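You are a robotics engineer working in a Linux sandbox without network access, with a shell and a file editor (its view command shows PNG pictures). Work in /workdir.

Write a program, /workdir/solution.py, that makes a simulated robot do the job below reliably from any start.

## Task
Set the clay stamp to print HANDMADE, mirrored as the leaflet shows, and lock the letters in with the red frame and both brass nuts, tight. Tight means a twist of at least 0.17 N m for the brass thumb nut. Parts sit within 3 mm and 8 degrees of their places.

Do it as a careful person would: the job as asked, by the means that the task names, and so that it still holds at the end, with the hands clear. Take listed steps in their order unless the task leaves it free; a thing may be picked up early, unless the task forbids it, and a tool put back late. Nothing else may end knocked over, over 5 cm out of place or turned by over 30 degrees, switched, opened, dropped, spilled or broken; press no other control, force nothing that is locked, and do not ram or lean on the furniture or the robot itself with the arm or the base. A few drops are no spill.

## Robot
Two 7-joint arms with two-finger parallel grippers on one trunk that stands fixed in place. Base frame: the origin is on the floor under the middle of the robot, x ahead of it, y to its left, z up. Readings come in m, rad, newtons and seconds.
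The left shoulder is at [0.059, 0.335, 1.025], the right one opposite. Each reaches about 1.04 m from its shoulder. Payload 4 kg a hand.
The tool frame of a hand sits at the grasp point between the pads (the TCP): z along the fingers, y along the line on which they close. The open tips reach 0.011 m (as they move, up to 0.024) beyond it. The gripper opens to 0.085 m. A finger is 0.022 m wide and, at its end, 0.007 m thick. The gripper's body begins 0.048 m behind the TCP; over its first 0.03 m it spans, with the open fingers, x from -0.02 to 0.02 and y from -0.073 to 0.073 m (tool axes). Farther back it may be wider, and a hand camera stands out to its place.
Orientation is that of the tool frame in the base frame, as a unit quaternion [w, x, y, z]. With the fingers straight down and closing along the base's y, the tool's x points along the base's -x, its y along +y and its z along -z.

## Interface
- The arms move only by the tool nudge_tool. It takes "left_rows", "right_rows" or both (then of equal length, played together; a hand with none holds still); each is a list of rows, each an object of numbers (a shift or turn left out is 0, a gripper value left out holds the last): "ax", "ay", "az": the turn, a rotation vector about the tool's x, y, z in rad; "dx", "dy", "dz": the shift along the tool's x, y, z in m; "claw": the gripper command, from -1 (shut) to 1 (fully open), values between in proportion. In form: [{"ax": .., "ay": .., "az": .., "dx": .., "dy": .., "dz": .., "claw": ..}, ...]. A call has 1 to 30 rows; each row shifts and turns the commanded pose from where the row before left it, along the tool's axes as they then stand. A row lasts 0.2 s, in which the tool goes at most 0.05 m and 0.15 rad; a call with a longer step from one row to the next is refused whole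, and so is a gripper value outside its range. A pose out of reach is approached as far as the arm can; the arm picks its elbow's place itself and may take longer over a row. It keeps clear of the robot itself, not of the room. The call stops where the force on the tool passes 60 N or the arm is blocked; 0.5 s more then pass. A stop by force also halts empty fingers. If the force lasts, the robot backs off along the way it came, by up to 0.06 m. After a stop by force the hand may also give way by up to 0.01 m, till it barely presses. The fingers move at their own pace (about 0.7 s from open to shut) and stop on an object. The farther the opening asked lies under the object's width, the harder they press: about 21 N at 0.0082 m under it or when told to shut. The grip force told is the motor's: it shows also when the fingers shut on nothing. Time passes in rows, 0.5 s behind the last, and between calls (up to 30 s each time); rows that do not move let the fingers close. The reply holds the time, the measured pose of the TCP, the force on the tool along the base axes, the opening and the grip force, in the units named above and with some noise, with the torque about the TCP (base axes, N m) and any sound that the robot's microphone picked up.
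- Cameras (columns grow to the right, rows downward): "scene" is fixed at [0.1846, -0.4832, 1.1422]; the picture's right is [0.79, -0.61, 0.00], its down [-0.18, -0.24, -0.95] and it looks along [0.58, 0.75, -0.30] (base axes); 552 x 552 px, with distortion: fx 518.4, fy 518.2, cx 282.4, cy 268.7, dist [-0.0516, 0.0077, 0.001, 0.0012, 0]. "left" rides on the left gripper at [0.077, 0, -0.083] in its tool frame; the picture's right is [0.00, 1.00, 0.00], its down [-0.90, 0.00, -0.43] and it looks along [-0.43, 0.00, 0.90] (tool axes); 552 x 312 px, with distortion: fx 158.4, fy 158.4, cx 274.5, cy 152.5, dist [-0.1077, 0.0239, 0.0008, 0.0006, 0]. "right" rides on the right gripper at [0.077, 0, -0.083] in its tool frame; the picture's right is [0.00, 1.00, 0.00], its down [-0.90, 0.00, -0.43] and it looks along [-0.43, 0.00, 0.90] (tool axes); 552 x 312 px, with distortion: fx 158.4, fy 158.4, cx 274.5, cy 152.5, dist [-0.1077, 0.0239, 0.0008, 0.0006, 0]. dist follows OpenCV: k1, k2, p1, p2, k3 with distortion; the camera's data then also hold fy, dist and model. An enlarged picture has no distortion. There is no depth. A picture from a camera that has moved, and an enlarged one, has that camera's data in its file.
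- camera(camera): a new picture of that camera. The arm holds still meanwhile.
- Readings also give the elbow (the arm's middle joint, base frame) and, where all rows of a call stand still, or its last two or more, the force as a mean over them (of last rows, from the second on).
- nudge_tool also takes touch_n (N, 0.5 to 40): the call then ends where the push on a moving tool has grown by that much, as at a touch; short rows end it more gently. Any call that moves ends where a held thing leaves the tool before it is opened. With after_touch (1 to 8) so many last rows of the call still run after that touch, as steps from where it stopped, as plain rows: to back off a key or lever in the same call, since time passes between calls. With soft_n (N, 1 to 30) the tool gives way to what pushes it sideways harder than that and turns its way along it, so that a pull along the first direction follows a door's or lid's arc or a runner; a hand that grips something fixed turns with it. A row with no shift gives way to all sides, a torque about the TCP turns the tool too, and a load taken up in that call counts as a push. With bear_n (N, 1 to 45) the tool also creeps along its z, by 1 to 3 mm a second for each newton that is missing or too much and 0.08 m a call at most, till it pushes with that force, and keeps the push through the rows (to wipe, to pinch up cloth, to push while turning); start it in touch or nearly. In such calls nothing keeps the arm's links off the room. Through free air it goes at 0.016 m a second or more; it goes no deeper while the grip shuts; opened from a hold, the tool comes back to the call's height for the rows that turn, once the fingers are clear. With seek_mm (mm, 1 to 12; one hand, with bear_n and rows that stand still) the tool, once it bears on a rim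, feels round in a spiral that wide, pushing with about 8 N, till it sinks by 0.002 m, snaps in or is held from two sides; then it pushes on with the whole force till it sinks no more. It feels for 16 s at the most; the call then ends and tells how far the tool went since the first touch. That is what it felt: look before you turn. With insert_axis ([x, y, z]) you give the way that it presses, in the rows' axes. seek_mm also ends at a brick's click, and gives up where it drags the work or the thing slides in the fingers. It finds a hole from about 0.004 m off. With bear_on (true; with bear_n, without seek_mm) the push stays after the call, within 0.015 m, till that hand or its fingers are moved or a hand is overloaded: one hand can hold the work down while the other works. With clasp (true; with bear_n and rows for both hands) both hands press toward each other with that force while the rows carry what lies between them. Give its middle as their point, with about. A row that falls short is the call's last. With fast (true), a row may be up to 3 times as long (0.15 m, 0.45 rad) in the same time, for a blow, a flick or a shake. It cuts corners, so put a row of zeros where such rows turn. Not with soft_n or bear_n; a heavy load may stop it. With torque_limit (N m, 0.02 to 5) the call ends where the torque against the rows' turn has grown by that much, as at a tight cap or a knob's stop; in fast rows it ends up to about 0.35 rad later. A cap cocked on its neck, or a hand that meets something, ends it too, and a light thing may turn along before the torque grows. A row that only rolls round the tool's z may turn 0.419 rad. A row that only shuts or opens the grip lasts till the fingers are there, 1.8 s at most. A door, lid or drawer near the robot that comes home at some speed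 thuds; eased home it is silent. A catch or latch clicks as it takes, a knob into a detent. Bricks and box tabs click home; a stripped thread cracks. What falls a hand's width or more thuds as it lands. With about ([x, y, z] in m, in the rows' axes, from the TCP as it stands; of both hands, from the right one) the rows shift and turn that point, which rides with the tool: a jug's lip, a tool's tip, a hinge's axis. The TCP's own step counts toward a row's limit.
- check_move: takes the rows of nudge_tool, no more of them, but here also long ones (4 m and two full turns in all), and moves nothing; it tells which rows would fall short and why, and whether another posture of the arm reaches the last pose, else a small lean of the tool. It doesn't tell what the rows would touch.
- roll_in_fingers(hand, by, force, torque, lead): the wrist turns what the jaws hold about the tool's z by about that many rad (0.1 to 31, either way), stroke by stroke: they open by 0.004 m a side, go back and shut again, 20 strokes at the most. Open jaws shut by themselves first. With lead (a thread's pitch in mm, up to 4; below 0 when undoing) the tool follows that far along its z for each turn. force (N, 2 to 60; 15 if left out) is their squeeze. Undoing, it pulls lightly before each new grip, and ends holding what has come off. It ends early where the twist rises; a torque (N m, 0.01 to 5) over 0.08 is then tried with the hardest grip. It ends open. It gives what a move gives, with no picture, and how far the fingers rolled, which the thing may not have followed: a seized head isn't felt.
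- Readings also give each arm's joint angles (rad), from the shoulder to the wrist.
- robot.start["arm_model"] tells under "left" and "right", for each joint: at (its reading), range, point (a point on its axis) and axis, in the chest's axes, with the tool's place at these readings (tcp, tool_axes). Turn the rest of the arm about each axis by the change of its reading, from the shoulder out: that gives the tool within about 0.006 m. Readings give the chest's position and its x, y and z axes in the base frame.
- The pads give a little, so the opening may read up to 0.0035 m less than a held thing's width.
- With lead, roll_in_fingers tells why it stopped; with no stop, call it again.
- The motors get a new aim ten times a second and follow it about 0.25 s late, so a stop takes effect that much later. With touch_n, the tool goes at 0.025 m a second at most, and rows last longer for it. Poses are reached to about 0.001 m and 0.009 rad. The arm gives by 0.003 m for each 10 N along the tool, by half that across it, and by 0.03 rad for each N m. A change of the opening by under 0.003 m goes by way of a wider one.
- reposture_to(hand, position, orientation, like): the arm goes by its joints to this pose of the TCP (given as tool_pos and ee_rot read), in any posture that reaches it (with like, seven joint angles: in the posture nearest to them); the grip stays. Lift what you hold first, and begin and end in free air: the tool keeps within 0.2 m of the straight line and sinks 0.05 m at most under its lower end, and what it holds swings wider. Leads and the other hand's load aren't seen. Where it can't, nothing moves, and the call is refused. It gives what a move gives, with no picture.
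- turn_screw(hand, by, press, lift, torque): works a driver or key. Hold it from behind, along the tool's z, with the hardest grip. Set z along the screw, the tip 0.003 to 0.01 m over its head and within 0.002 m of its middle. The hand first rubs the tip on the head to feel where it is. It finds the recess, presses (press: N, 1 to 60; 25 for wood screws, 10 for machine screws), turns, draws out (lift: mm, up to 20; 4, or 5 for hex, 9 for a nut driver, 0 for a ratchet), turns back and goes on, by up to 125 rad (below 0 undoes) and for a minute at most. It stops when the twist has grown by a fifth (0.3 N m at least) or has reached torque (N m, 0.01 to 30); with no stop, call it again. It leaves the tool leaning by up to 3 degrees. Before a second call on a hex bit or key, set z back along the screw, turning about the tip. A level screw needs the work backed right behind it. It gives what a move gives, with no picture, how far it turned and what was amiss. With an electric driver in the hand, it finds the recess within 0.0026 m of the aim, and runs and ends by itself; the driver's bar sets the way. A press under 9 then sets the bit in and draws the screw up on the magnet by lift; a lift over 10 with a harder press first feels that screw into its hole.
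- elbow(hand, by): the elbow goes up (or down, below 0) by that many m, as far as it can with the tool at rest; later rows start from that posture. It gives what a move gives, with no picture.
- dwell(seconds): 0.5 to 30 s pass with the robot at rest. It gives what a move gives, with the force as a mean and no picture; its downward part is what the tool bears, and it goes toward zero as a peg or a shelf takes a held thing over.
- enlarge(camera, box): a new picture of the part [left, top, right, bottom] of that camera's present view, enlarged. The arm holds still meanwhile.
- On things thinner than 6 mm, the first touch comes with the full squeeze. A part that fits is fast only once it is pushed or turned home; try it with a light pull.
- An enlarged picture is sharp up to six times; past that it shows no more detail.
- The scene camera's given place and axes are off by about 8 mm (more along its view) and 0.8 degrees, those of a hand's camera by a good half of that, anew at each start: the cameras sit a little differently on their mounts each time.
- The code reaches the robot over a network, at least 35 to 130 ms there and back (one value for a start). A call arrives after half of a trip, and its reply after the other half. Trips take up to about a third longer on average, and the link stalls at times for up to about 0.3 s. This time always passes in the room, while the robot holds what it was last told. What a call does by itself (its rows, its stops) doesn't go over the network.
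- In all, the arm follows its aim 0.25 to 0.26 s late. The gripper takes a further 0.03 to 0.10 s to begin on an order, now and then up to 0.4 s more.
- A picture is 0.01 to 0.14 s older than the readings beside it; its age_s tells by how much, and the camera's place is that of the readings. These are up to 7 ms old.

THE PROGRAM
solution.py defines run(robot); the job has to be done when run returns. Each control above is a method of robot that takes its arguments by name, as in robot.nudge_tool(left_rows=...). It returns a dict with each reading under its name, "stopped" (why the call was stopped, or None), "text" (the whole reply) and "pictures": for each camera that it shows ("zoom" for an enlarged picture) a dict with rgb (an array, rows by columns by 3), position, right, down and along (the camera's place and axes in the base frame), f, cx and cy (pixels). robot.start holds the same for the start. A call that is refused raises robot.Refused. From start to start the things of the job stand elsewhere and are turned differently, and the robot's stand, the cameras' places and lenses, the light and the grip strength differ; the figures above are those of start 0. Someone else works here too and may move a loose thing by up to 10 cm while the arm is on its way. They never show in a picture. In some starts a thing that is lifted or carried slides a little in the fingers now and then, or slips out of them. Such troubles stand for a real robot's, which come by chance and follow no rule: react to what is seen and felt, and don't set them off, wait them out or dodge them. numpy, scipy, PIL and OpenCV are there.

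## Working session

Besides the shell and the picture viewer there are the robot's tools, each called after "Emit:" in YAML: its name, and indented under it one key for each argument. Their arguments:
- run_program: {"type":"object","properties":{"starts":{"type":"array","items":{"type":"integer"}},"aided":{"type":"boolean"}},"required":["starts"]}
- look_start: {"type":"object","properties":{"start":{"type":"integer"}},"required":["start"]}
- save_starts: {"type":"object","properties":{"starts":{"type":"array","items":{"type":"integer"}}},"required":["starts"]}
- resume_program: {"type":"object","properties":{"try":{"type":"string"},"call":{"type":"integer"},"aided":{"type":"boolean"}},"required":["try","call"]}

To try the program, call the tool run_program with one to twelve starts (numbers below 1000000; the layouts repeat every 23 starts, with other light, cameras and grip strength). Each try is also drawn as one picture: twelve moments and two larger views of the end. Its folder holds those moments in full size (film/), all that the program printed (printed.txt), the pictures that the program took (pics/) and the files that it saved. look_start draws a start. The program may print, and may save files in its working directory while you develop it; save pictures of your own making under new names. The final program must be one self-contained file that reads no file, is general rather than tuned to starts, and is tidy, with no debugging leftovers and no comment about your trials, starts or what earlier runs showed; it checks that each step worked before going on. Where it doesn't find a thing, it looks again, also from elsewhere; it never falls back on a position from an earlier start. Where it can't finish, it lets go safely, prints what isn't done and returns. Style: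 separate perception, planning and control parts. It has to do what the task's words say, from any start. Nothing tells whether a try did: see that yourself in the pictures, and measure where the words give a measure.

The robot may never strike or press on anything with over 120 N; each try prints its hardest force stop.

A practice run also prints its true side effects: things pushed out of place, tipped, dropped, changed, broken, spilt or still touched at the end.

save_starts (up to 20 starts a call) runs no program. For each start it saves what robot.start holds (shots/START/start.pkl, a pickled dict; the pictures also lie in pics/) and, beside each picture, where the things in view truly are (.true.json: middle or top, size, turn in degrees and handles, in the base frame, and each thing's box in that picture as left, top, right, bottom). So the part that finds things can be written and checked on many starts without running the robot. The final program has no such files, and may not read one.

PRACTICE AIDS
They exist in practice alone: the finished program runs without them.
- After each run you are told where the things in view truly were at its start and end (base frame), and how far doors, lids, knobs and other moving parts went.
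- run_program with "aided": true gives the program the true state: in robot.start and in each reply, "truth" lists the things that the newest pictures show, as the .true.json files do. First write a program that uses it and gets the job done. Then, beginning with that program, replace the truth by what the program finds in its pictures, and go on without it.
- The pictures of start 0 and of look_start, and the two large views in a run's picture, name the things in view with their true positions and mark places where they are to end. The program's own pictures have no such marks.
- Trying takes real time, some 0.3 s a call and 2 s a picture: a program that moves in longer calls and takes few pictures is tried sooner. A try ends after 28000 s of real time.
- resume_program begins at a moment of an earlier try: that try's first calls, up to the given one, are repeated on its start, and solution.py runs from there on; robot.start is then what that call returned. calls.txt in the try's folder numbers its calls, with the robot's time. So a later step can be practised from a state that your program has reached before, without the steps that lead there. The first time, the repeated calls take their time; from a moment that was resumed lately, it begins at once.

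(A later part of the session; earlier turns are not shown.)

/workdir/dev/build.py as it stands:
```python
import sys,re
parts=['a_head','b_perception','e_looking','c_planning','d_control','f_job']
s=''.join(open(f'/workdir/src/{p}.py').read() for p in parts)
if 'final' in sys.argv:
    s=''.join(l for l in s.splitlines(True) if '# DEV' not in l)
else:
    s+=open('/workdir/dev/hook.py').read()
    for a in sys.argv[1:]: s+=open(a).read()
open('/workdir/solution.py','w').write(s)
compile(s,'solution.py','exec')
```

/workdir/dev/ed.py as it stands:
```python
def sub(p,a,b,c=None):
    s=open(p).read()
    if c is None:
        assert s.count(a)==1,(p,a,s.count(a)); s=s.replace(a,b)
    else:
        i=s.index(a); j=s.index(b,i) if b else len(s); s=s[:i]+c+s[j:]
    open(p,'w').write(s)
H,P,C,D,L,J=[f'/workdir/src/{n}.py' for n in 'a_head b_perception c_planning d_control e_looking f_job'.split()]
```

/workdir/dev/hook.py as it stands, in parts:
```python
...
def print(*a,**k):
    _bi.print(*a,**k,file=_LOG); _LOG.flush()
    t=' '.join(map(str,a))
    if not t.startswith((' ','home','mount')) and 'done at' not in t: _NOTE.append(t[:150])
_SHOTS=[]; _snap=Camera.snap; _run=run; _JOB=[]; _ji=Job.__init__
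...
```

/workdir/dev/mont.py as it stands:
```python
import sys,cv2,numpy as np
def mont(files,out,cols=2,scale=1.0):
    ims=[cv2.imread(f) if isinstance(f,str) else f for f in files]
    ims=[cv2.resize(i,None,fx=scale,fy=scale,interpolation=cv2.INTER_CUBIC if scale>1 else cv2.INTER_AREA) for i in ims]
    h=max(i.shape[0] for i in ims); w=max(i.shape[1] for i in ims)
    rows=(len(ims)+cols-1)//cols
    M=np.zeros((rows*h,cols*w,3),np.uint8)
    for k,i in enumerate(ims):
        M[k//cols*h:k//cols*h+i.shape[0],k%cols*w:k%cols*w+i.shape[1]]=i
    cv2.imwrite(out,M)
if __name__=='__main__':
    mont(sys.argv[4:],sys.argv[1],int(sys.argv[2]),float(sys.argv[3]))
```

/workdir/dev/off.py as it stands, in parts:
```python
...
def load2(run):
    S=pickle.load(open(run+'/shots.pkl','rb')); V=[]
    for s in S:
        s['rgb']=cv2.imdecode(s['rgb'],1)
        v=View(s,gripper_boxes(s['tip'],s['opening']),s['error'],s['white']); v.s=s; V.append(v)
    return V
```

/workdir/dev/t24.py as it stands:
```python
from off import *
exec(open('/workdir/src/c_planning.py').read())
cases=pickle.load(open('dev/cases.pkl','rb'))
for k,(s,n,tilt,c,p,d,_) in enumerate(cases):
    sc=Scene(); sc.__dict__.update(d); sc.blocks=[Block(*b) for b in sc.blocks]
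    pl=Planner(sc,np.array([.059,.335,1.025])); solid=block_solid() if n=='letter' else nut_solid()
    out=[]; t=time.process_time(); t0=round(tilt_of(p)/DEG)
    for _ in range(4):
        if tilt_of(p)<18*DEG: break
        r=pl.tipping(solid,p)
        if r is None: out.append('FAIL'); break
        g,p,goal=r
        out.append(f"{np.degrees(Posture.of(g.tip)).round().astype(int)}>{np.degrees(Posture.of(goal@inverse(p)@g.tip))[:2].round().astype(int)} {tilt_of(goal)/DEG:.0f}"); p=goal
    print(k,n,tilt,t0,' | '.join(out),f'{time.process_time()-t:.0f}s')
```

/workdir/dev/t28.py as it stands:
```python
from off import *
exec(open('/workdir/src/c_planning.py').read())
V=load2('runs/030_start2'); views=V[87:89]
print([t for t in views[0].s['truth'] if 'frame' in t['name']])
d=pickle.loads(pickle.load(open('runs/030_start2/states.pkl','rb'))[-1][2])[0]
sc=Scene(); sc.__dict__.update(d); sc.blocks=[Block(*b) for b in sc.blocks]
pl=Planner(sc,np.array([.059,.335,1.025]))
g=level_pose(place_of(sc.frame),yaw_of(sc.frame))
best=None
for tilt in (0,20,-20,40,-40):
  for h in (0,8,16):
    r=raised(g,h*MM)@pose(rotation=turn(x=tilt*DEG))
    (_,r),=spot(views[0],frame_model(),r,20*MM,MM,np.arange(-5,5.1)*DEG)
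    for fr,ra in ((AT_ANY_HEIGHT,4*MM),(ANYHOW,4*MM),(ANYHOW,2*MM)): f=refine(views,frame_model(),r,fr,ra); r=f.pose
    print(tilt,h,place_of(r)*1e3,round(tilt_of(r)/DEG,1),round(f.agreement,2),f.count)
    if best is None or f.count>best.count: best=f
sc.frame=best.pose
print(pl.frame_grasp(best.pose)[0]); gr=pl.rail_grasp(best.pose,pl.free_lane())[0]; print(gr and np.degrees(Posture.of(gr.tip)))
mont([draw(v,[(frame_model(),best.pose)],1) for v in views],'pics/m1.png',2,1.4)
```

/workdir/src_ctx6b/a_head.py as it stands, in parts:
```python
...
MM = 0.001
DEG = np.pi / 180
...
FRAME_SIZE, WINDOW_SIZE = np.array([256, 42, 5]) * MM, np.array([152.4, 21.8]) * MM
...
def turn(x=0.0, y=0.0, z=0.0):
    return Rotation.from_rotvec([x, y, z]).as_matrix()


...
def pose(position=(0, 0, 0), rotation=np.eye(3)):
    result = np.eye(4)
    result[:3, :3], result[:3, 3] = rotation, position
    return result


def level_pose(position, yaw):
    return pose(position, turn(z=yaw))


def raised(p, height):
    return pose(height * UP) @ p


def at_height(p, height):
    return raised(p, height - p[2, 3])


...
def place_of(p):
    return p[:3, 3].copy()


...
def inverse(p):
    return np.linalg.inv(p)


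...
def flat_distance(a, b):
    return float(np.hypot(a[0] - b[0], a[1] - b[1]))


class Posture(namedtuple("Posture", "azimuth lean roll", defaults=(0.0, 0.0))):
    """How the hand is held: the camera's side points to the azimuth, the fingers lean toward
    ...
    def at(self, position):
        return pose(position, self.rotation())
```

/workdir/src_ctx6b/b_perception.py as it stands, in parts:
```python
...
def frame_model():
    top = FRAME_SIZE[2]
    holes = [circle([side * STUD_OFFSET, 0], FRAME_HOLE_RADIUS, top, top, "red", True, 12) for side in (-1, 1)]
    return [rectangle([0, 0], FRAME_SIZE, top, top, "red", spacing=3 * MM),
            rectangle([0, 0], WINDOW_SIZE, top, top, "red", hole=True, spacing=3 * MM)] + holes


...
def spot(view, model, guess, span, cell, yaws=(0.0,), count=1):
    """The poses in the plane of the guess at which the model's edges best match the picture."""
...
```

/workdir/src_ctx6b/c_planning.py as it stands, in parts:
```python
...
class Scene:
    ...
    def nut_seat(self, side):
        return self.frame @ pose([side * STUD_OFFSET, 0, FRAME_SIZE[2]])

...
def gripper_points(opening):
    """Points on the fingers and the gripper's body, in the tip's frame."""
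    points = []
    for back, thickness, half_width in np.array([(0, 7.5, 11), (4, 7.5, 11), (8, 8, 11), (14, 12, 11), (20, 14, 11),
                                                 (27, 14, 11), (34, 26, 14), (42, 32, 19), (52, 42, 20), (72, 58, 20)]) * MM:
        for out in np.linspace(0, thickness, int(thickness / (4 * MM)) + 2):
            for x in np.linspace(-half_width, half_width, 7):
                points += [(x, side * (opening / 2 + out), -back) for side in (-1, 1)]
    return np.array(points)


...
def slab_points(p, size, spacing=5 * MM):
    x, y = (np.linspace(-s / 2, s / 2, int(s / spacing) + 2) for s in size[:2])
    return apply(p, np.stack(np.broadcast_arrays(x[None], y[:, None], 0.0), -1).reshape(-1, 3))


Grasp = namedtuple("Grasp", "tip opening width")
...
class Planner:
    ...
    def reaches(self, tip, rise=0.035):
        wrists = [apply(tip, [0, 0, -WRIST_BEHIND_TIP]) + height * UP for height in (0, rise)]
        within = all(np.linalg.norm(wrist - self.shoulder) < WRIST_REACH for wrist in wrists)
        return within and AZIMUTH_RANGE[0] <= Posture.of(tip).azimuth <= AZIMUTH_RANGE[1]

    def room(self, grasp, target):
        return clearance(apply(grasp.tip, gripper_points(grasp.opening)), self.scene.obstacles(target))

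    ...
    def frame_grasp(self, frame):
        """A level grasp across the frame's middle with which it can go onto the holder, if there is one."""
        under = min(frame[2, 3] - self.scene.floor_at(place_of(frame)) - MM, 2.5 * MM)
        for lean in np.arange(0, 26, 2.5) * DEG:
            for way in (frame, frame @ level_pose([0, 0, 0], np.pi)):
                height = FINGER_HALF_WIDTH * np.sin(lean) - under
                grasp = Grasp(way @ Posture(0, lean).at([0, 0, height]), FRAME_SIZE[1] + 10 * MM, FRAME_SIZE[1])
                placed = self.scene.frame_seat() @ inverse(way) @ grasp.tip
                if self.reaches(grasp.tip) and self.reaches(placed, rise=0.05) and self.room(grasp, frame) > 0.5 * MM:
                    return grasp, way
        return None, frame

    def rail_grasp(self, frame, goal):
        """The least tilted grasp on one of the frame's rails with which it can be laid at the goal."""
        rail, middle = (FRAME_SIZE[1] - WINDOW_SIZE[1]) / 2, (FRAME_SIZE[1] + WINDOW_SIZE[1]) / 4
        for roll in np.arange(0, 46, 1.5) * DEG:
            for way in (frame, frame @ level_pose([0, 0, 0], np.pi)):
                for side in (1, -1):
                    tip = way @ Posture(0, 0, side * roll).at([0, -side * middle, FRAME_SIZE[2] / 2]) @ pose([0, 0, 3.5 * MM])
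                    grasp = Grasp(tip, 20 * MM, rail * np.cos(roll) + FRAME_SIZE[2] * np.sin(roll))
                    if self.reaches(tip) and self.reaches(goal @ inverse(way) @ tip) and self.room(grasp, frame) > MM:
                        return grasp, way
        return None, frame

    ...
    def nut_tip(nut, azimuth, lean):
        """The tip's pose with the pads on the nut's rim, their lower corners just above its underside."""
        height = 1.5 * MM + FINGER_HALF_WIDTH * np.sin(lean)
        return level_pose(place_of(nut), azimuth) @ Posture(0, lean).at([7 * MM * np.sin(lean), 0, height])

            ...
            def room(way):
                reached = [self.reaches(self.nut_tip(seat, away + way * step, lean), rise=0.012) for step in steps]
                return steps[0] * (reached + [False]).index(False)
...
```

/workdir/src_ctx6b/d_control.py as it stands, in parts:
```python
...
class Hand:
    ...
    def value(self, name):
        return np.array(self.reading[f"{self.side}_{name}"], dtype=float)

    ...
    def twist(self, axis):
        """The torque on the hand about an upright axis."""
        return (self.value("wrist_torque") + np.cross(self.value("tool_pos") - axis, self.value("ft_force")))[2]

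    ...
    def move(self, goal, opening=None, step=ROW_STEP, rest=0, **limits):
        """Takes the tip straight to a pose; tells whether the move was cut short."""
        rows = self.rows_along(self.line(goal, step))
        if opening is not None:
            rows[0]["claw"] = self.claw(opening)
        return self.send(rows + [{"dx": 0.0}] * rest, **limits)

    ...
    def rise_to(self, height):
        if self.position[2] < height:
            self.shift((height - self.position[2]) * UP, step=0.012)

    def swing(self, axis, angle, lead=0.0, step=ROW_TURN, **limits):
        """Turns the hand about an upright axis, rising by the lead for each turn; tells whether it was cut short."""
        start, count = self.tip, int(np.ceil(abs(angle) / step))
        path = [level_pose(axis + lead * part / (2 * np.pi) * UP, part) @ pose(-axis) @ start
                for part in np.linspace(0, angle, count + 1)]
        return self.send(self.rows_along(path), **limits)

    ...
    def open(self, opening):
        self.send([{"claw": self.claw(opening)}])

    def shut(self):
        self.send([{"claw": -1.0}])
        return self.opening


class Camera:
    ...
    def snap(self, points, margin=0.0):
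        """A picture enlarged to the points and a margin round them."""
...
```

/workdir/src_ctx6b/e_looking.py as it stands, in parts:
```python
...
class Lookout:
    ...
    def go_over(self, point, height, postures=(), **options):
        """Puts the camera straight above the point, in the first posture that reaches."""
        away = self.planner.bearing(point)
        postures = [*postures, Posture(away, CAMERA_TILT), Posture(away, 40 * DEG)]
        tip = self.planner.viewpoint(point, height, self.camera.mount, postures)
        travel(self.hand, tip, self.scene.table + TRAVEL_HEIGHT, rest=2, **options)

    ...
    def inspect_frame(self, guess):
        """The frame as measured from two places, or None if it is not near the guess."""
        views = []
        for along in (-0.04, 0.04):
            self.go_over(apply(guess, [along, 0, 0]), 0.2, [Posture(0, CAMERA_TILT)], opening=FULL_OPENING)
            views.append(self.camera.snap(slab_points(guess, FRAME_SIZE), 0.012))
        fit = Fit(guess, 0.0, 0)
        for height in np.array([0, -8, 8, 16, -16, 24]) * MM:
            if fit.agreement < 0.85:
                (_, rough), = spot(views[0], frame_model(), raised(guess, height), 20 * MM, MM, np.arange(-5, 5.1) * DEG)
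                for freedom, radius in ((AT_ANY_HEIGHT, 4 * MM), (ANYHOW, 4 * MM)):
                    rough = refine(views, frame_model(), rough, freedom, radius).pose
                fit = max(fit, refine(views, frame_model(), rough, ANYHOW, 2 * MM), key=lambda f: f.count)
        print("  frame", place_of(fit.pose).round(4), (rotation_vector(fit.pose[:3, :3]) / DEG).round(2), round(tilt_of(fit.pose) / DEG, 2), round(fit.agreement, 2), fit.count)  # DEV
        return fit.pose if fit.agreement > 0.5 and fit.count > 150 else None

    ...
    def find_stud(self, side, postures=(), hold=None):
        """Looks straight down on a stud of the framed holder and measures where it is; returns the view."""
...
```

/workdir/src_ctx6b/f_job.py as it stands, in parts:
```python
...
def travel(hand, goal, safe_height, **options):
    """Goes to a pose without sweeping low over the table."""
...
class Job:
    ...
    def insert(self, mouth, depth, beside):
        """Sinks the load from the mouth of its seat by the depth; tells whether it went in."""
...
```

```bash
cd /workdir && python3 - <<'EOF'
import sys; sys.path.insert(0,'dev')
from ed import *
sub(L,'        for height in np.array([0, -8, 8, 16, -16, 24]) * MM:','                for freedom, radius in','''        for height, tilt in product(np.array([0, 8, -8, 16, -16, 24]) * MM, np.array([0, 25, -25]) * DEG):
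            if fit.agreement < 0.93:
                start = raised(guess, height) @ pose(rotation=turn(x=tilt))
                (_, rough), = spot(views[0], frame_model(), start, 20 * MM, MM, np.arange(-5, 5.1) * DEG)
''')
sub(C,'        for roll in np.arange(0, 46, 1.5) * DEG:','        return None, frame\n\n    def free_lane','''        ways = (frame, frame @ level_pose([0, 0, 0], np.pi))
        for along, roll, way, side, inward in product((0, 0.035, -0.035), np.arange(0, 46, 1.5) * DEG, ways, (1, -1), (1, -1)):
            posture = Posture(0, 0, inward * side * roll)
            tip = way @ posture.at([along, -side * middle, FRAME_SIZE[2] / 2]) @ pose([0, 0, 3.5 * MM])
            grasp = Grasp(tip, 20 * MM, rail * np.cos(roll) + FRAME_SIZE[2] * np.sin(roll))
            if self.reaches(tip) and self.reaches(goal @ inverse(way) @ tip) and self.room(grasp, frame) > MM:
                return grasp, way
''')
sub(C,'''    """Points on the fingers and the gripper's body, in the tip's frame."""
    points = []
''','''    """Points on the fingers, the gripper's body and its camera, in the tip's frame."""
    points = [*slab_points(pose([0.075, 0, -0.093]), [0.05, 0.05], 0.008), *slab_points(pose([0, 0, -0.1]), [0.076, 0.09], 0.008)]
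''')
EOF
python3 dev/t24.py | cut -c1-150 | grep 'brass\|FAIL'; python3 dev/t28.py | tail -2; for s in 1 21 22 6 7 8; do grep -h 'twists\|nut on stud' runs/030_start$s/log.txt | cut -c1-170; done
```

```text
0 letter 91 99 FAIL 1s
1 letter 56 166 FAIL 0s
2 brass 180 176 [28 55  0]>[ 35 -35] 90 | [35 55  0]>[-119  -35] 0 0s
4 letter 91 98 FAIL 0s
6 letter 101 102 FAIL 0s
8 letter 101 102 FAIL 0s
9 brass 180 177 [-162    5    0]>[73  8] 180 | [73 55  0]>[ 73 -35] 90 | [73 55  0]>[-106  -35] 0 0s
12 brass 25 27 [90 -5  0]>[71 22] 0 0s
13 brass 90 87 [-93  25   0]>[-123   22] 90 | [57 55  0]>[-123  -35] 0 0s
18 letter 91 102 FAIL 0s
19 brass 26 25 [-55  25   0]>[-109    0] 0 0s
20 brass 180 175 [-96  55   0]>[-98 -35] 94 | [ 82 -35   0]>[56 55] 4 0s
22 brass 144 150 [28 15 17]>[ 38 -35] 104 | [38 55  0]>[-117  -35] 14 2s
27 brass 140 145 [-92  35   0]>[-117  -22] 90 | [-117   55    0]>[ 63 -35] 0 0s
None
[-86.8   -0.71  16.81]
  nut on stud [-0.  -0.5  5.6] 0.81
  twists [0.12 0.14 0.15 0.14 0.25 0.25 0.35] 32.1
  nut on stud [-0.1 -0.5 -1.2] 0.78
  nut on stud [-0.8 -1.   6. ] 0.81
  twists [0.1  0.1  0.05 0.14 0.18 0.14 0.25 0.13 0.29] 32.0
  nut on stud [-0.5 -0.6  1.1] 0.78
  nut on stud [0.1 0.5 4.8] 0.81
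  twists [0.21 0.13 0.11 0.11 0.12 0.13 0.11 0.15 0.11 0.09 0.16 0.23 0.23 0.11 0.09] 33.9
  nut on stud [ 0.1  0.8 -0.6] 0.83
  nut on stud [-0.9  0.4  5. ] 0.81
  twists NOT [-0.    0.02  0.02  0.05  0.01 -0.01  0.01  0.04  0.07  0.03 -0.01  0.04] 33.9
  twists [0.08 0.08 0.16 0.19 0.24 0.27 0.27 0.26 0.25 0.21 0.17 0.12 0.06 0.05 0.07 0.14 0.22 0.28] 33.3
  nut on stud [-0.8  0.5 -0.3] 0.83
  nut on stud [-0.   0.5  5.5] 0.84
  twists [ 0.07  0.1   0.06  0.13  0.15  0.18  0.2   0.2   0.27  0.25  0.21  0.2   0.17  0.12  0.13  0.04 -0.04  0.1   0.14  0.15] 28.6
  nut on stud [0.  0.6 0.2] 0.83
  nut on stud [-0.   0.2  6.4] 0.82
  twists [0.06 0.07 0.18 0.17 0.26 0.16 0.23 0.3 ] 28.6
  nut on stud [ 0.   0.3 -0.9] 0.88
  nut on stud [0.8 0.5 5.2] 0.82
  twists [0.1  0.06 0.02 0.1  0.02 0.17 0.15 0.21 0.21 0.27 0.31] 40.3
  nut on stud [ 0.8  0.5 -1.1] 0.86
  nut on stud [0.7 0.3 5.4] 0.81
  twists [ 0.15  0.15  0.14 -0.03  0.07  0.17  0.17  0.3   0.24  0.4 ] 41.3
  nut on stud [ 0.8  0.3 -1. ] 0.83
  nut on stud [-0.9  0.1  5.3] 0.82
  twists [0.11 0.09 0.13 0.13 0.07 0.08 0.03 0.1  0.12 0.21 0.22 0.25 0.34] 31.0
  nut on stud [-0.9  0.1 -0.4] 0.84
  nut on stud [-0.2 -0.1  5.5] 0.84
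  twists NOT [-0.01  0.02  0.02 -0.03  0.03  0.01  0.02  0.07  0.05 -0.01 -0.01  0.03] 30.9
  twists [ 0.05  0.1   0.11  0.16  0.24  0.06  0.11  0.13  0.11 -0.    0.04  0.16  0.28  0.29] 31.1
  nut on stud [-0.2 -0.1 -0.7] 0.85
  nut on stud [-0.3 -0.6  4.8] 0.84
  twists [ 0.02  0.01 -0.   -0.01  0.02  0.02  0.06  0.03  0.06  0.13  0.14  0.16  0.23  0.26  0.26  0.18  0.2   0.15  0.11  0.07  0.05  0.09  0.22  0.27  0.31] 29.5
  nut on stud [-0.2 -0.5 -0.7] 0.83
  nut on stud [-0.8 -0.9  4.3] 0.88
  twists [ 0.11  0.11  0.06  0.03  0.08  0.19  0.24  0.12  0.23  0.22  0.23  0.09  0.18  0.07  0.1  -0.    0.12  0.14  0.2   0.27] 28.5
  nut on stud [-0.8 -0.9 -1.6] 0.85
```

```bash
cd /workdir && cat > dev/endtest.py <<'EOF'

def _main(robot):
    _run(robot)
    job=_JOB[0]; hand=job.hand; scene=job.scene
    if len(scene.nuts_on)<2: return
    def yaw(seat):
        job.lookout.go_over(place_of(seat),0.18); job.camera.snap(place_of(seat),0.04)
        t=_SHOTS[-1]['truth']; t=t if isinstance(t,list) else t.get('things')
        return min((x for x in t if 'nut' in x['name']),key=lambda t:flat_distance(t['centre'],place_of(seat)))['yaw']
    for side in (-1,1):
        job.lookout.find_stud(side); seat=scene.nut_seat(side); strokes=job.planner.strokes(seat)
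        strokes=strokes._replace(start=(strokes.start+strokes.end)/2); out=[yaw(seat)]
        for goal in (0.17,0.22):
            tip=job.planner.nut_tip(seat,strokes.start,strokes.lean)
            travel(hand,at_height(tip,job.safe_height),job.safe_height,opening=.036); hand.move(tip,step=5*MM,touch_n=4); hand.shut()
            tw=[]
            while len(tw)<14 and max(tw+[0])<goal:
                hand.swing(place_of(seat),-1.5*DEG,0,1*DEG); tw.append(hand.twist(place_of(seat)))
            fz=hand.value('ft_force')[2]
            hand.open(.036); hand.rise_to(job.safe_height); out+=[round(float(max(tw)),2),round(float(fz),1),yaw(seat)]
        print('  ENDTEST',side,out)
    hand.rise_to(0.95)
EOF
python3 dev/build.py dev/inj.py dev/endtest.py
```

```text
(no output)
```

Emit:
run_program:
  starts: [2,4,11,12,13,16,19,20]
  aided: true

```text
start 2: the program ran to its end; ended at 1728 s after 1194 calls; force stops 0; side effects: none; picture: runs/031_start2/film.png
truly, at the start (base frame, m): type holder middle [0.724, 0.092, 0.755], turned -89.0 degrees; letter h block middle [0.576, 0.132, 0.76], turned -87.0 degrees; letter a block middle [0.576, 0.182, 0.76], turned -94.0 degrees; letter n block middle [0.637, 0.232, 0.76], turned -88.0 degrees; letter d block middle [0.576, 0.032, 0.76], turned 94.0 degrees; letter m block middle [0.636, 0.082, 0.76], turned -92.0 degrees; letter a block middle [0.636, 0.032, 0.76], turned -85.0 degrees; letter d block middle [0.636, 0.182, 0.76], turned 87.0 degrees; letter e block middle [0.576, 0.082, 0.76], turned -93.0 degrees; clamp frame middle [0.819, 0.046, 0.756], turned -84.0 degrees; brass thumb nut middle [0.813, 0.222, 0.746], turned -94.0 degrees; brass thumb nut middle [0.742, -0.114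, 0.746], turned -90.0 degrees; letter t block middle [0.577, 0.232, 0.76], turned -95.0 degrees; letter k block middle [0.636, 0.132, 0.76], turned -86.0 degrees; type tray middle [0.606, 0.132, 0.745], turned -90.0 degrees; brush carton middle [0.64, -0.218, 0.749], turned -2.0 degrees
truly, at the end (base frame, m): type holder middle [0.723, 0.093, 0.755], turned -90.0 degrees; letter h block middle [0.723, 0.026, 0.763], turned -90.0 degrees; letter a block middle [0.722, 0.121, 0.763], turned -90.0 degrees; letter n block middle [0.723, 0.065, 0.763], turned -90.0 degrees; letter d block middle [0.722, 0.084, 0.763], turned -90.0 degrees; letter m block middle [0.722, 0.103, 0.763], turned -90.0 degrees; letter a block middle [0.723, 0.045, 0.763], turned -90.0 degrees; letter d block middle [0.722, 0.141, 0.763], turned -90.0 degrees; letter e block middle [0.722, 0.16, 0.763], turned -90.0 degrees; clamp frame middle [0.723, 0.094, 0.756], turned -90.0 degrees; brass thumb nut middle [0.722, 0.205, 0.764], turned -121.0 degrees; brass thumb nut middle [0.723, -0.019, 0.764], turned 151.0 degrees; letter k block middle [0.636, 0.132, 0.76], turned -86.0 degrees; frame rest middle [0.819, 0.046, 0.747], turned -84.0 degrees; type tray middle [0.606, 0.132, 0.745], turned -90.0 degrees; brush carton middle [0.64, -0.218, 0.749], turned -2.0 degrees
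truly, parts that move: brown mailer left inner wall turns from 90 (shut) to 0 (open) degrees: 0 at the start, 0 to 0 on the way, 0 at the end; brown mailer left wall top turns from 90 (shut) to 0 (open) degrees: 0 at the start, 0 to 0 on the way, 0 at the end
letter 3 (N): (test drop) | frame: (test drop) | right nut: (test drop) | right nut: the stud could not be made out | right nut: (test drop) | right nut: (test drop) | The stamp is set and locked. elbow 0.4731

start 4: the program ran to its end; ended at 1758 s after 1184 calls; force stops 0; side effects: none; picture: runs/031_start4/film.png
truly, at the start (base frame, m): type holder middle [0.738, 0.079, 0.755], turned -86.0 degrees; letter h block middle [0.572, 0.151, 0.76], turned -86.0 degrees; letter a block middle [0.572, 0.201, 0.76], turned -93.0 degrees; letter n block middle [0.631, 0.252, 0.76], turned -87.0 degrees; letter d block middle [0.573, 0.051, 0.76], turned 95.0 degrees; letter m block middle [0.633, 0.102, 0.76], turned -91.0 degrees; letter a block middle [0.633, 0.052, 0.76], turned -84.0 degrees; letter d block middle [0.632, 0.202, 0.76], turned 88.0 degrees; letter e block middle [0.573, 0.101, 0.76], turned -92.0 degrees; clamp frame middle [0.848, 0.042, 0.756], turned -106.0 degrees; brass thumb nut middle [0.733, 0.299, 0.746], turned -95.0 degrees; brass thumb nut middle [0.721, -0.109, 0.746], turned -64.0 degrees; letter t block middle [0.571, 0.251, 0.76], turned -94.0 degrees; letter k block middle [0.632, 0.152, 0.76], turned -85.0 degrees; type tray middle [0.602, 0.152, 0.745], turned -89.0 degrees; brush carton middle [0.64, -0.218, 0.749], turned -2.0 degrees
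truly, at the end (base frame, m): type holder middle [0.738, 0.08, 0.755], turned -86.0 degrees; letter h block middle [0.742, 0.013, 0.763], turned -86.0 degrees; letter a block middle [0.736, 0.108, 0.763], turned -86.0 degrees; letter n block middle [0.74, 0.051, 0.763], turned -86.0 degrees; letter d block middle [0.738, 0.07, 0.763], turned -86.0 degrees; letter m block middle [0.737, 0.089, 0.763], turned -86.0 degrees; letter a block middle [0.741, 0.032, 0.763], turned -86.0 degrees; letter d block middle [0.735, 0.127, 0.763], turned -86.0 degrees; letter e block middle [0.733, 0.146, 0.763], turned -86.0 degrees; clamp frame middle [0.738, 0.081, 0.756], turned -86.0 degrees; brass thumb nut middle [0.73, 0.191, 0.764], turned 39.0 degrees; brass thumb nut middle [0.745, -0.032, 0.764], turned -82.0 degrees; frame rest middle [0.848, 0.042, 0.747], turned -106.0 degrees; letter k block middle [0.628, 0.152, 0.76], turned -84.0 degrees; trinket dish middle [0.765, -0.215, 0.75], turned -90.0 degrees; type tray middle [0.6, 0.152, 0.745], turned -89.0 degrees
truly, parts that move: brown mailer left inner wall turns from 90 (shut) to 0 (open) degrees: 0 at the start, 0 to 0 on the way, 0 at the end
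letter 8 (E): (test drop) | left nut: (test drop) | left nut: (test drop) | left nut: (test drop) | The stamp is set and locked. elbow 0.5228

start 11: the program ran to its end; ended at 753 s after 553 calls; force stops 0; side effects: none; picture: runs/031_start11/film.png
truly, at the start (base frame, m): type holder middle [0.747, 0.116, 0.755], turned -96.0 degrees; letter h block middle [0.576, 0.017, 0.76], turned -92.0 degrees; letter a block middle [0.58, 0.067, 0.76], turned -99.0 degrees; letter n block middle [0.644, 0.112, 0.76], turned -93.0 degrees; letter d block middle [0.567, -0.082, 0.76], turned 89.0 degrees; letter m block middle [0.631, -0.037, 0.76], turned -97.0 degrees; letter a block middle [0.627, -0.087, 0.76], turned -90.0 degrees; letter d block middle [0.639, 0.062, 0.76], turned 82.0 degrees; letter e block middle [0.571, -0.032, 0.76], turned -98.0 degrees; clamp frame middle [0.857, 0.081, 0.756], turned -90.0 degrees; brass thumb nut middle [0.734, 0.307, 0.746], turned -111.0 degrees; brass thumb nut middle [0.739, -0.108, 0.746], turned -73.0 degrees; brush carton middle [0.64, -0.218, 0.749], turned -2.0 degrees; letter k block middle [0.635, 0.012, 0.76], turned -91.0 degrees; type tray middle [0.605, 0.015, 0.745], turned -95.0 degrees; letter t block middle [0.584, 0.117, 0.76], turned -100.0 degrees
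truly, at the end (base frame, m): type holder middle [0.747, 0.116, 0.755], turned -96.0 degrees; letter h block middle [0.739, 0.05, 0.763], turned 84.0 degrees; letter a block middle [0.749, 0.144, 0.763], turned -95.0 degrees; letter n block middle [0.744, 0.088, 0.763], turned -96.0 degrees; letter d block middle [0.745, 0.106, 0.763], turned -96.0 degrees; letter m block middle [0.747, 0.125, 0.763], turned -95.0 degrees; letter a block middle [0.741, 0.069, 0.763], turned -96.0 degrees; letter d block middle [0.752, 0.163, 0.763], turned -96.0 degrees; letter e block middle [0.754, 0.182, 0.763], turned -97.0 degrees; clamp frame middle [0.805, 0.064, 0.742], turned -87.0 degrees; brass thumb nut middle [0.734, 0.307, 0.746], turned -111.0 degrees; brass thumb nut middle [0.739, -0.108, 0.746], turned -73.0 degrees; frame rest middle [0.859, 0.082, 0.747], turned -88.0 degrees; letter k block middle [0.635, 0.012, 0.76], turned -91.0 degrees; clay stamp leaflet middle [1.043, 0.076, 0.873], turned -95.0 degrees; type tray middle [0.605, 0.015, 0.745], turned -95.0 degrees
letter 1 (H): (test drop) | frame: (test drop) | frame: the fingers met something on the way down | frame: the fingers met something on the way down | frame: the fingers met something on the way down | frame: the fingers met something on the way down | Not done: frame, left nut, right nut elbow 0.4843

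start 12: the program ran to its end; ended at 1371 s after 901 calls; force stops 0; side effects: none; picture: runs/031_start12/film.png
truly, at the start (base frame, m): type holder middle [0.734, 0.117, 0.755], turned -87.0 degrees; letter h block middle [0.564, 0.133, 0.76], turned -91.0 degrees; letter a block middle [0.567, 0.183, 0.76], turned -98.0 degrees; letter n block middle [0.631, 0.229, 0.76], turned -92.0 degrees; letter d block middle [0.557, 0.034, 0.76], turned 90.0 degrees; letter m block middle [0.62, 0.079, 0.76], turned -96.0 degrees; letter a block middle [0.617, 0.029, 0.76], turned -89.0 degrees; letter d block middle [0.627, 0.179, 0.76], turned 83.0 degrees; letter e block middle [0.56, 0.083, 0.76], turned -97.0 degrees; clamp frame middle [0.824, 0.111, 0.756], turned -96.0 degrees; brass thumb nut middle [0.745, 0.317, 0.746], turned -93.0 degrees; brass thumb nut middle [0.815, -0.052, 0.746], turned -84.0 degrees; brush carton middle [0.64, -0.218, 0.749], turned -2.0 degrees; letter t block middle [0.571, 0.233, 0.76], turned -99.0 degrees; brown mailer left inner wall middle [0.647, -0.314, 0.741], turned to 0.0 degrees (shut 90.0, open 0.0); brown mailer left wall top middle [0.647, -0.342, 0.741], turned to 0.0 degrees (shut 90.0, open 0.0)
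truly, at the end (base frame, m): type holder middle [0.733, 0.117, 0.755], turned -89.0 degrees; letter h block middle [0.735, 0.05, 0.763], turned -88.0 degrees; letter a block middle [0.732, 0.146, 0.763], turned -89.0 degrees; letter n block middle [0.733, 0.089, 0.763], turned -89.0 degrees; letter d block middle [0.733, 0.108, 0.763], turned -88.0 degrees; letter m block middle [0.733, 0.127, 0.763], turned -89.0 degrees; letter a block middle [0.734, 0.069, 0.763], turned -88.0 degrees; letter d block middle [0.732, 0.164, 0.763], turned -88.0 degrees; letter e block middle [0.731, 0.183, 0.763], turned -89.0 degrees; clamp frame middle [0.733, 0.117, 0.756], turned -88.0 degrees; brass thumb nut middle [0.731, 0.229, 0.764], turned -119.0 degrees; brass thumb nut middle [0.736, 0.005, 0.764], turned -109.0 degrees; letter k block middle [0.645, 0.156, 0.76], turned -102.0 degrees; frame rest middle [0.824, 0.111, 0.747], turned -96.0 degrees; type tray middle [0.594, 0.131, 0.745], turned -94.0 degrees; letter t block middle [0.571, 0.233, 0.76], turned -99.0 degrees
truly, parts that move: brown mailer left inner wall turns from 90 (shut) to 0 (open) degrees: 0 at the start, 0 to 0 on the way, 0 at the end; brown mailer left wall top turns from 90 (shut) to 0 (open) degrees: 0 at the start, 0 to 0 on the way, 0 at the end; brown mailer left back ear turns from 90 (shut) to 0 (open) degrees: 0 at the start, 0 to 0 on the way, 0 at the end
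letter 8 (E): (test drop) | letter 8 (E): the fingers did not close on the part | frame: (test drop) | The stamp is set and locked. elbow 0.4955

start 13: the program ran to its end; ended at 1451 s after 986 calls; force stops 0; side effects: none; picture: runs/031_start13/film.png
truly, at the start (base frame, m): type holder middle [0.759, 0.132, 0.755], turned -92.0 degrees; letter h block middle [0.571, 0.118, 0.76], turned -94.0 degrees; letter a block middle [0.577, 0.167, 0.76], turned -101.0 degrees; letter n block middle [0.642, 0.21, 0.76], turned -95.0 degrees; letter d block middle [0.559, 0.018, 0.76], turned 87.0 degrees; letter m block middle [0.625, 0.061, 0.76], turned -99.0 degrees; letter a block middle [0.619, 0.011, 0.76], turned -92.0 degrees; letter d block middle [0.636, 0.16, 0.76], turned 80.0 degrees; letter e block middle [0.565, 0.068, 0.76], turned -100.0 degrees; clamp frame middle [0.837, 0.053, 0.756], turned -91.0 degrees; brass thumb nut middle [0.635, 0.3, 0.746], turned -121.0 degrees; brass thumb nut middle [0.724, -0.048, 0.746], turned -96.0 degrees; letter t block middle [0.582, 0.217, 0.76], turned -102.0 degrees; letter k block middle [0.63, 0.111, 0.76], turned -93.0 degrees; type tray middle [0.601, 0.114, 0.745], turned -97.0 degrees; brush carton middle [0.64, -0.218, 0.749], turned -2.0 degrees
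truly, at the end (base frame, m): type holder middle [0.755, 0.131, 0.755], turned -93.0 degrees; letter h block middle [0.751, 0.064, 0.763], turned -93.0 degrees; letter a block middle [0.757, 0.16, 0.763], turned -93.0 degrees; letter n block middle [0.754, 0.103, 0.763], turned -93.0 degrees; letter d block middle [0.755, 0.121, 0.763], turned -93.0 degrees; letter m block middle [0.756, 0.141, 0.763], turned -93.0 degrees; letter a block middle [0.752, 0.083, 0.763], turned -93.0 degrees; letter d block middle [0.758, 0.179, 0.763], turned -93.0 degrees; letter e block middle [0.759, 0.197, 0.763], turned -93.0 degrees; clamp frame middle [0.755, 0.131, 0.756], turned -93.0 degrees; brass thumb nut middle [0.761, 0.243, 0.764], turned 164.0 degrees; brass thumb nut middle [0.749, 0.019, 0.764], turned -118.0 degrees; letter k block middle [0.63, 0.111, 0.76], turned -93.0 degrees; frame rest middle [0.837, 0.053, 0.747], turned -91.0 degrees; type tray middle [0.601, 0.114, 0.745], turned -97.0 degrees; letter t block middle [0.583, 0.217, 0.76], turned -102.0 degrees
left nut: (test drop) | left nut: (test drop) | The stamp is set and locked. elbow 0.4782

start 16: the program ran to its end; ended at 1427 s after 947 calls; force stops 0; side effects: none; picture: runs/031_start16/film.png
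truly, at the start (base frame, m): type holder middle [0.742, 0.125, 0.755], turned -92.0 degrees; letter h block middle [0.582, 0.081, 0.76], turned -93.0 degrees; letter a block middle [0.587, 0.131, 0.76], turned -100.0 degrees; letter n block middle [0.651, 0.174, 0.76], turned -94.0 degrees; letter d block middle [0.571, -0.019, 0.76], turned 88.0 degrees; letter m block middle [0.636, 0.025, 0.76], turned -98.0 degrees; letter a block middle [0.631, -0.025, 0.76], turned -91.0 degrees; letter d block middle [0.646, 0.125, 0.76], turned 81.0 degrees; letter e block middle [0.577, 0.031, 0.76], turned -99.0 degrees; clamp frame middle [0.832, 0.191, 0.756], turned -96.0 degrees; brass thumb nut middle [0.757, 0.304, 0.746], turned -97.0 degrees; brass thumb nut middle [0.694, -0.121, 0.746], turned -104.0 degrees; letter t block middle [0.592, 0.18, 0.76], turned -101.0 degrees; letter k block middle [0.641, 0.075, 0.76], turned -92.0 degrees; type tray middle [0.611, 0.078, 0.745], turned -96.0 degrees; brush carton middle [0.64, -0.218, 0.749], turned -2.0 degrees
truly, at the end (base frame, m): type holder middle [0.742, 0.125, 0.755], turned -93.0 degrees; letter h block middle [0.738, 0.059, 0.763], turned -93.0 degrees; letter a block middle [0.743, 0.154, 0.763], turned -93.0 degrees; letter n block middle [0.74, 0.097, 0.763], turned -93.0 degrees; letter d block middle [0.742, 0.116, 0.763], turned -93.0 degrees; letter m block middle [0.743, 0.135, 0.763], turned -93.0 degrees; letter a block middle [0.74, 0.078, 0.763], turned -93.0 degrees; letter d block middle [0.744, 0.173, 0.763], turned -93.0 degrees; letter e block middle [0.745, 0.192, 0.763], turned -93.0 degrees; clamp frame middle [0.742, 0.126, 0.756], turned -93.0 degrees; brass thumb nut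 middle [0.748, 0.237, 0.764], turned 158.0 degrees; brass thumb nut middle [0.736, 0.014, 0.764], turned 143.0 degrees; letter k block middle [0.638, 0.071, 0.76], turned -96.0 degrees; type tray middle [0.611, 0.078, 0.745], turned -96.0 degrees; letter t block middle [0.593, 0.182, 0.76], turned -101.0 degrees; frame rest middle [0.832, 0.192, 0.747], turned -96.0 degrees
truly, parts that move: brown mailer left inner wall turns from 90 (shut) to 0 (open) degrees: 0 at the start, 0 to 0 on the way, 0 at the end
frame: (test drop) | frame: the part has slid in the fingers | left nut: (test drop) | right nut: the fingers did not close on the part | right nut: (test drop) | The stamp is set and locked. elbow 0.4885

start 19: the program ran to its end; ended at 1719 s after 1127 calls; force stops 0; side effects: none; picture: runs/031_start19/film.png
truly, at the start (base frame, m): type holder middle [0.725, 0.122, 0.755], turned -92.0 degrees; letter h block middle [0.566, 0.126, 0.76], turned -88.0 degrees; letter a block middle [0.567, 0.176, 0.76], turned -95.0 degrees; letter n block middle [0.628, 0.224, 0.76], turned -89.0 degrees; letter d block middle [0.563, 0.026, 0.76], turned 93.0 degrees; letter m block middle [0.624, 0.074, 0.76], turned -93.0 degrees; letter a block middle [0.623, 0.024, 0.76], turned -86.0 degrees; letter d block middle [0.627, 0.174, 0.76], turned 86.0 degrees; letter e block middle [0.564, 0.076, 0.76], turned -94.0 degrees; clamp frame middle [0.863, 0.111, 0.756], turned -58.0 degrees; brass thumb nut middle [0.746, 0.313, 0.746], turned -79.0 degrees; brass thumb nut middle [0.774, -0.089, 0.746], turned -94.0 degrees; letter t block middle [0.568, 0.226, 0.76], turned -96.0 degrees; type tray middle [0.596, 0.125, 0.745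], turned -91.0 degrees; letter k block middle [0.626, 0.124, 0.76], turned -87.0 degrees; brush carton middle [0.64, -0.218, 0.749], turned -2.0 degrees
truly, at the end (base frame, m): type holder middle [0.722, 0.121, 0.755], turned -92.0 degrees; letter h block middle [0.72, 0.054, 0.763], turned -92.0 degrees; letter a block middle [0.723, 0.149, 0.763], turned -92.0 degrees; letter n block middle [0.721, 0.092, 0.763], turned -92.0 degrees; letter d block middle [0.722, 0.111, 0.763], turned -92.0 degrees; letter m block middle [0.723, 0.13, 0.763], turned -92.0 degrees; letter a block middle [0.72, 0.073, 0.763], turned -92.0 degrees; letter d block middle [0.724, 0.168, 0.763], turned -92.0 degrees; letter e block middle [0.725, 0.187, 0.763], turned -92.0 degrees; clamp frame middle [0.723, 0.12, 0.756], turned -92.0 degrees; brass thumb nut middle [0.727, 0.233, 0.764], turned 179.0 degrees; brass thumb nut middle [0.718, 0.009, 0.764], turned -114.0 degrees; letter k block middle [0.621, 0.132, 0.76], turned -75.0 degrees; type tray middle [0.595, 0.125, 0.745], turned -91.0 degrees; frame rest middle [0.863, 0.111, 0.747], turned -58.0 degrees; letter t block middle [0.567, 0.226, 0.76], turned -96.0 degrees
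truly, parts that move: brown mailer left inner wall turns from 90 (shut) to 0 (open) degrees: 0 at the start, 0 to 0 on the way, 0 at the end
letter 4 (D): (test drop) | letter 4 (D): the pocket could not be made out | left nut: (test drop) | left nut: (test drop) | left nut: (test drop) | The stamp is set and locked. elbow 0.5659

start 20: the program ran to its end; ended at 430 s after 323 calls; force stops 0; side effects: none; picture: runs/031_start20/film.png
truly, at the start (base frame, m): type holder middle [0.726, 0.082, 0.755], turned -91.0 degrees; letter h block middle [0.562, 0.096, 0.76], turned -86.0 degrees; letter a block middle [0.561, 0.146, 0.76], turned -93.0 degrees; letter n block middle [0.62, 0.197, 0.76], turned -87.0 degrees; letter d block middle [0.564, -0.004, 0.76], turned 95.0 degrees; letter m block middle [0.623, 0.047, 0.76], turned -91.0 degrees; letter a block middle [0.624, -0.003, 0.76], turned -84.0 degrees; letter d block middle [0.621, 0.147, 0.76], turned 88.0 degrees; letter e block middle [0.563, 0.046, 0.76], turned -92.0 degrees; clamp frame middle [0.852, 0.08, 0.756], turned -82.0 degrees; brass thumb nut middle [0.68, 0.286, 0.746], turned -66.0 degrees; brass thumb nut middle [0.701, -0.095, 0.746], turned -58.0 degrees; brush carton middle [0.64, -0.218, 0.749], turned -2.0 degrees; letter t block middle [0.56, 0.196, 0.76], turned -94.0 degrees; letter k block middle [0.622, 0.097, 0.76], turned -85.0 degrees; type tray middle [0.592, 0.097, 0.745], turned -89.0 degrees
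truly, at the end (base frame, m): type holder middle [0.726, 0.082, 0.755], turned -91.0 degrees; letter h block middle [0.725, 0.016, 0.763], turned -91.0 degrees; letter a block middle [0.561, 0.146, 0.76], turned -93.0 degrees; letter n block middle [0.725, 0.053, 0.763], turned -91.0 degrees; letter d block middle [0.726, 0.072, 0.763], turned -91.0 degrees; letter m block middle [0.685, 0.099, 0.748], turned -26.0 degrees; letter a block middle [0.725, 0.034, 0.763], turned -91.0 degrees; letter d block middle [0.621, 0.147, 0.76], turned 88.0 degrees; letter e block middle [0.563, 0.046, 0.76], turned -92.0 degrees; clamp frame middle [0.852, 0.08, 0.756], turned -82.0 degrees; brass thumb nut middle [0.68, 0.286, 0.746], turned -66.0 degrees; brass thumb nut middle [0.701, -0.095, 0.746], turned -58.0 degrees; letter t block middle [0.56, 0.196, 0.76], turned -94.0 degrees; letter k block middle [0.622, 0.097, 0.76], turned -85.0 degrees; type tray middle [0.592, 0.097, 0.745], turned -89.0 degrees; frame rest middle [0.852, 0.08, 0.747], turned -82.0 degrees
letter 5 (M): (test drop) | letter 5 (M): there is no way to grip the fallen part | letter 5 (M): there is no way to grip the fallen part | letter 5 (M): there is no way to grip the fallen part | letter 5 (M): there is no way to grip the fallen part | Not done: letter 5 (M), letter 6 (A), letter 7 (D), letter 8 (E), frame, left nut, right nut elbow 0.4416
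```

```bash
cd /workdir && cp -r src src_ctx6c && grep -h 'ENDTEST' runs/031_start*/log.txt; f(){ grep -v 'slide\|^home\|tuck\|wide_view\|look_along' runs/031_start$1/log.txt | cut -c1-120; }; echo 11; f 11 | sed -n '/DROP frame/,$p' | head -14; echo 20; f 20 | sed -n '/DROP/,$p' | head -14; echo 2; f 2 | grep -B14 'stud could not' | head -16; echo 19; f 19 | grep -B12 'pocket could not'
```

```text
  ENDTEST -1 [-117.0, 0.17, -1.3, -118.0, 0.41, 0.4, -119.0]
  ENDTEST 1 [-108.0, 0.19, 1.4, -108.0, 0.25, 2.1, -109.0]
  ENDTEST -1 [165.0, 0.27, 0.3, 164.0, 0.24, 0.0, 164.0]
  ENDTEST 1 [-116.0, 0.2, -0.5, -117.0, 0.27, 1.4, -118.0]
  ENDTEST -1 [161.0, 0.2, 3.2, 160.0, 0.2, 1.1, 158.0]
  ENDTEST 1 [144.0, 0.27, 2.4, 144.0, 0.36, 0.5, 143.0]
  ENDTEST -1 [-179.0, 0.36, -0.4, 180.0, 0.23, 0.8, 179.0]
  ENDTEST 1 [-112.0, 0.2, 0.3, -112.0, 0.3, 0.4, -114.0]
  ENDTEST -1 [-118.0, 0.26, 2.8, -120.0, 0.34, -0.5, -121.0]
  ENDTEST 1 [153.0, 0.18, 0.2, 153.0, 0.32, -0.4, 151.0]
  ENDTEST -1 [40.0, 0.23, 1.3, 39.0, 0.25, -0.2, 39.0]
  ENDTEST 1 [-81.0, 0.23, 1.7, -81.0, 0.23, 0.6, -82.0]
11
  DROP frame [0.736 0.035 0.807]
frame: (test drop)
   [82 inspect_frame 611.6]
   [83 inspect_frame 613.3]
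  frame [0.7305 0.1059 0.7495] [ 24.19 -29.18 -92.36] 33.77 0.1 62
   [85 inspect_frame 621.4]
   [86 inspect_frame 623.2]
  frame [0.7849 0.0579 0.7684] [ -5.68  12.54 -65.39] 13.03 0.99 550
  rail [-69.8  -7.8  26.3] [ 0.55794806 -0.02032523  0.75117595]
frame: the fingers met something on the way down
   [87 inspect_frame 648.7]
   [88 inspect_frame 650.1]
  frame [0.7742 0.1119 0.7328] [  9.8   -9.47 -86.74] 12.36 0.31 205
   [90 inspect_frame 658.2]
20
  DROP block [0.698 0.095 0.806]
letter 5 (M): (test drop)
   [44 letter_sits 280.8]
  holder [ 0.3 -0.2] 0.95 154
  sits [ 1.48 -4.45] 0.9 0.66
   [46 views_round 289.4]
   [47 views_round 291.0]
   [48 views_round 293.6]
  fallen [0.6833322  0.10001628 0.75478414] [0.67125229 0.10621318 0.7476921 ] 89 0.75 238
  TRUTH letter m block [0.685, 0.099, 0.748] 91 | fit [0.688 0.098 0.748] 89
letter 5 (M): there is no way to grip the fallen part
   [55 letter_sits 325.1]
  holder [ 0.3 -0.2] 0.95 155
  sits [ 0.99 -3.64] 3.3 0.55
2
  nut [ 0.7197 -0.011   0.7606] 25 0.89 220
  TRUTH brass thumb nu [0.718, -0.009, 0.767] 27 | fit [ 0.717 -0.008  0.768] 25
  tip_up [-47.  25.  -0.] 0.030000000000000002 [-93.  -0.  -0.] [0.64887527 0.01775419 0.74436535] 0
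   [153 views_round 1069.6]
   [154 views_round 1071.2]
   [155 views_round 1072.9]
  nut [0.6494 0.0184 0.7443] 3 0.71 168
   [156 measure_held 1081.9]
   [157 find_stud 1085.0]
  end [-0.1 -0.4  0. ] -89.08 0.32 0.97 29
   [159 find_stud 1090.3]
  end [-0.2 -0.4  0. ] -89.03 0.31 0.93 28
   [161 find_stud 1095.7]
  end [-0.2 -0.3  0. ] -89.05 0.29 0.96 27
right nut: the stud could not be made out
19
   [55 views_round 343.0]
   [56 views_round 344.6]
  fallen [0.7296698  0.21382576 0.75506529] [0.70568402 0.20888871 0.76112452] 97 0.56 183
   [58 inspect_block 354.4]
   [59 inspect_block 359.6]
   [60 measure_held 367.5]
   [61 look_at_pocket 372.1]
  pocket [-0.8  0.5] 0.6 1.0 13 0.79
   [63 look_at_pocket 385.9]
  pocket [ 0. -0.] 0.77 0.0 0 0.0
   [65 look_at_pocket 398.6]
  pocket [0.5 0.5] 0.56 0.0 0 0.0
letter 4 (D): the pocket could not be made out
```

```bash
cd /workdir && python3 - <<'EOF'
import sys; sys.path.insert(0,'dev')
from off import *
ims=[]
for run,I in (('031_start2',(157,)),('031_start19',(55,61,63)),('031_start11',(86,91)),('031_start20',(46,))):
    V=load2('runs/'+run); ims+=[V[i].s['rgb'][...,::-1] for i in I]
mont(ims,'pics/m1.png',3,0.85)
EOF
grep -v 'slide\|^home\|tuck\|wide_view\|look_along\|^   \[' runs/031_start11/log.txt | tail -9 | cut -c1-120;  grep -v 'slide\|^home\|tuck\|wide_view\|look_along\|^   \[' runs/031_start19/log.txt | grep -A8 'pocket could not' | cut -c1-120
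```

```text
  frame [0.7729 0.1187 0.7334] [  9.18  -9.05 -86.82] 11.69 0.3 195
  frame [0.8057 0.0642 0.7397] [  0.56  -0.32 -87.07] 0.59 0.98 646
  rail [-87.1  -0.   16.5] [ 0.55794806 -0.02032523  0.75117595]
frame: the fingers met something on the way down
  frame [0.7734 0.1179 0.7303] [  5.07  -3.32 -86.93] 5.5 0.3 197
  frame [0.8056 0.0641 0.7398] [  0.79  -0.44 -87.08] 0.82 0.99 648
  rail [-87.1  -0.   16.5] [ 0.55794806 -0.02032523  0.75117595]
frame: the fingers met something on the way down
Not done: frame, left nut, right nut
letter 4 (D): the pocket could not be made out
  holder [0.4 0. ] 1.0 145
  sits [0.19 4.28] 0.1 0.56
  pocket [-0.2  0.1] 0.86 1.0 40 0.0
  touch 0.2
  press {}  None 0.76 [-1.1  1.1  3.3]
  felt -1.2
  holder [ 0.3 -0.4] 0.99 153
  sits [0.25 0.41] 0.3 0.99
```

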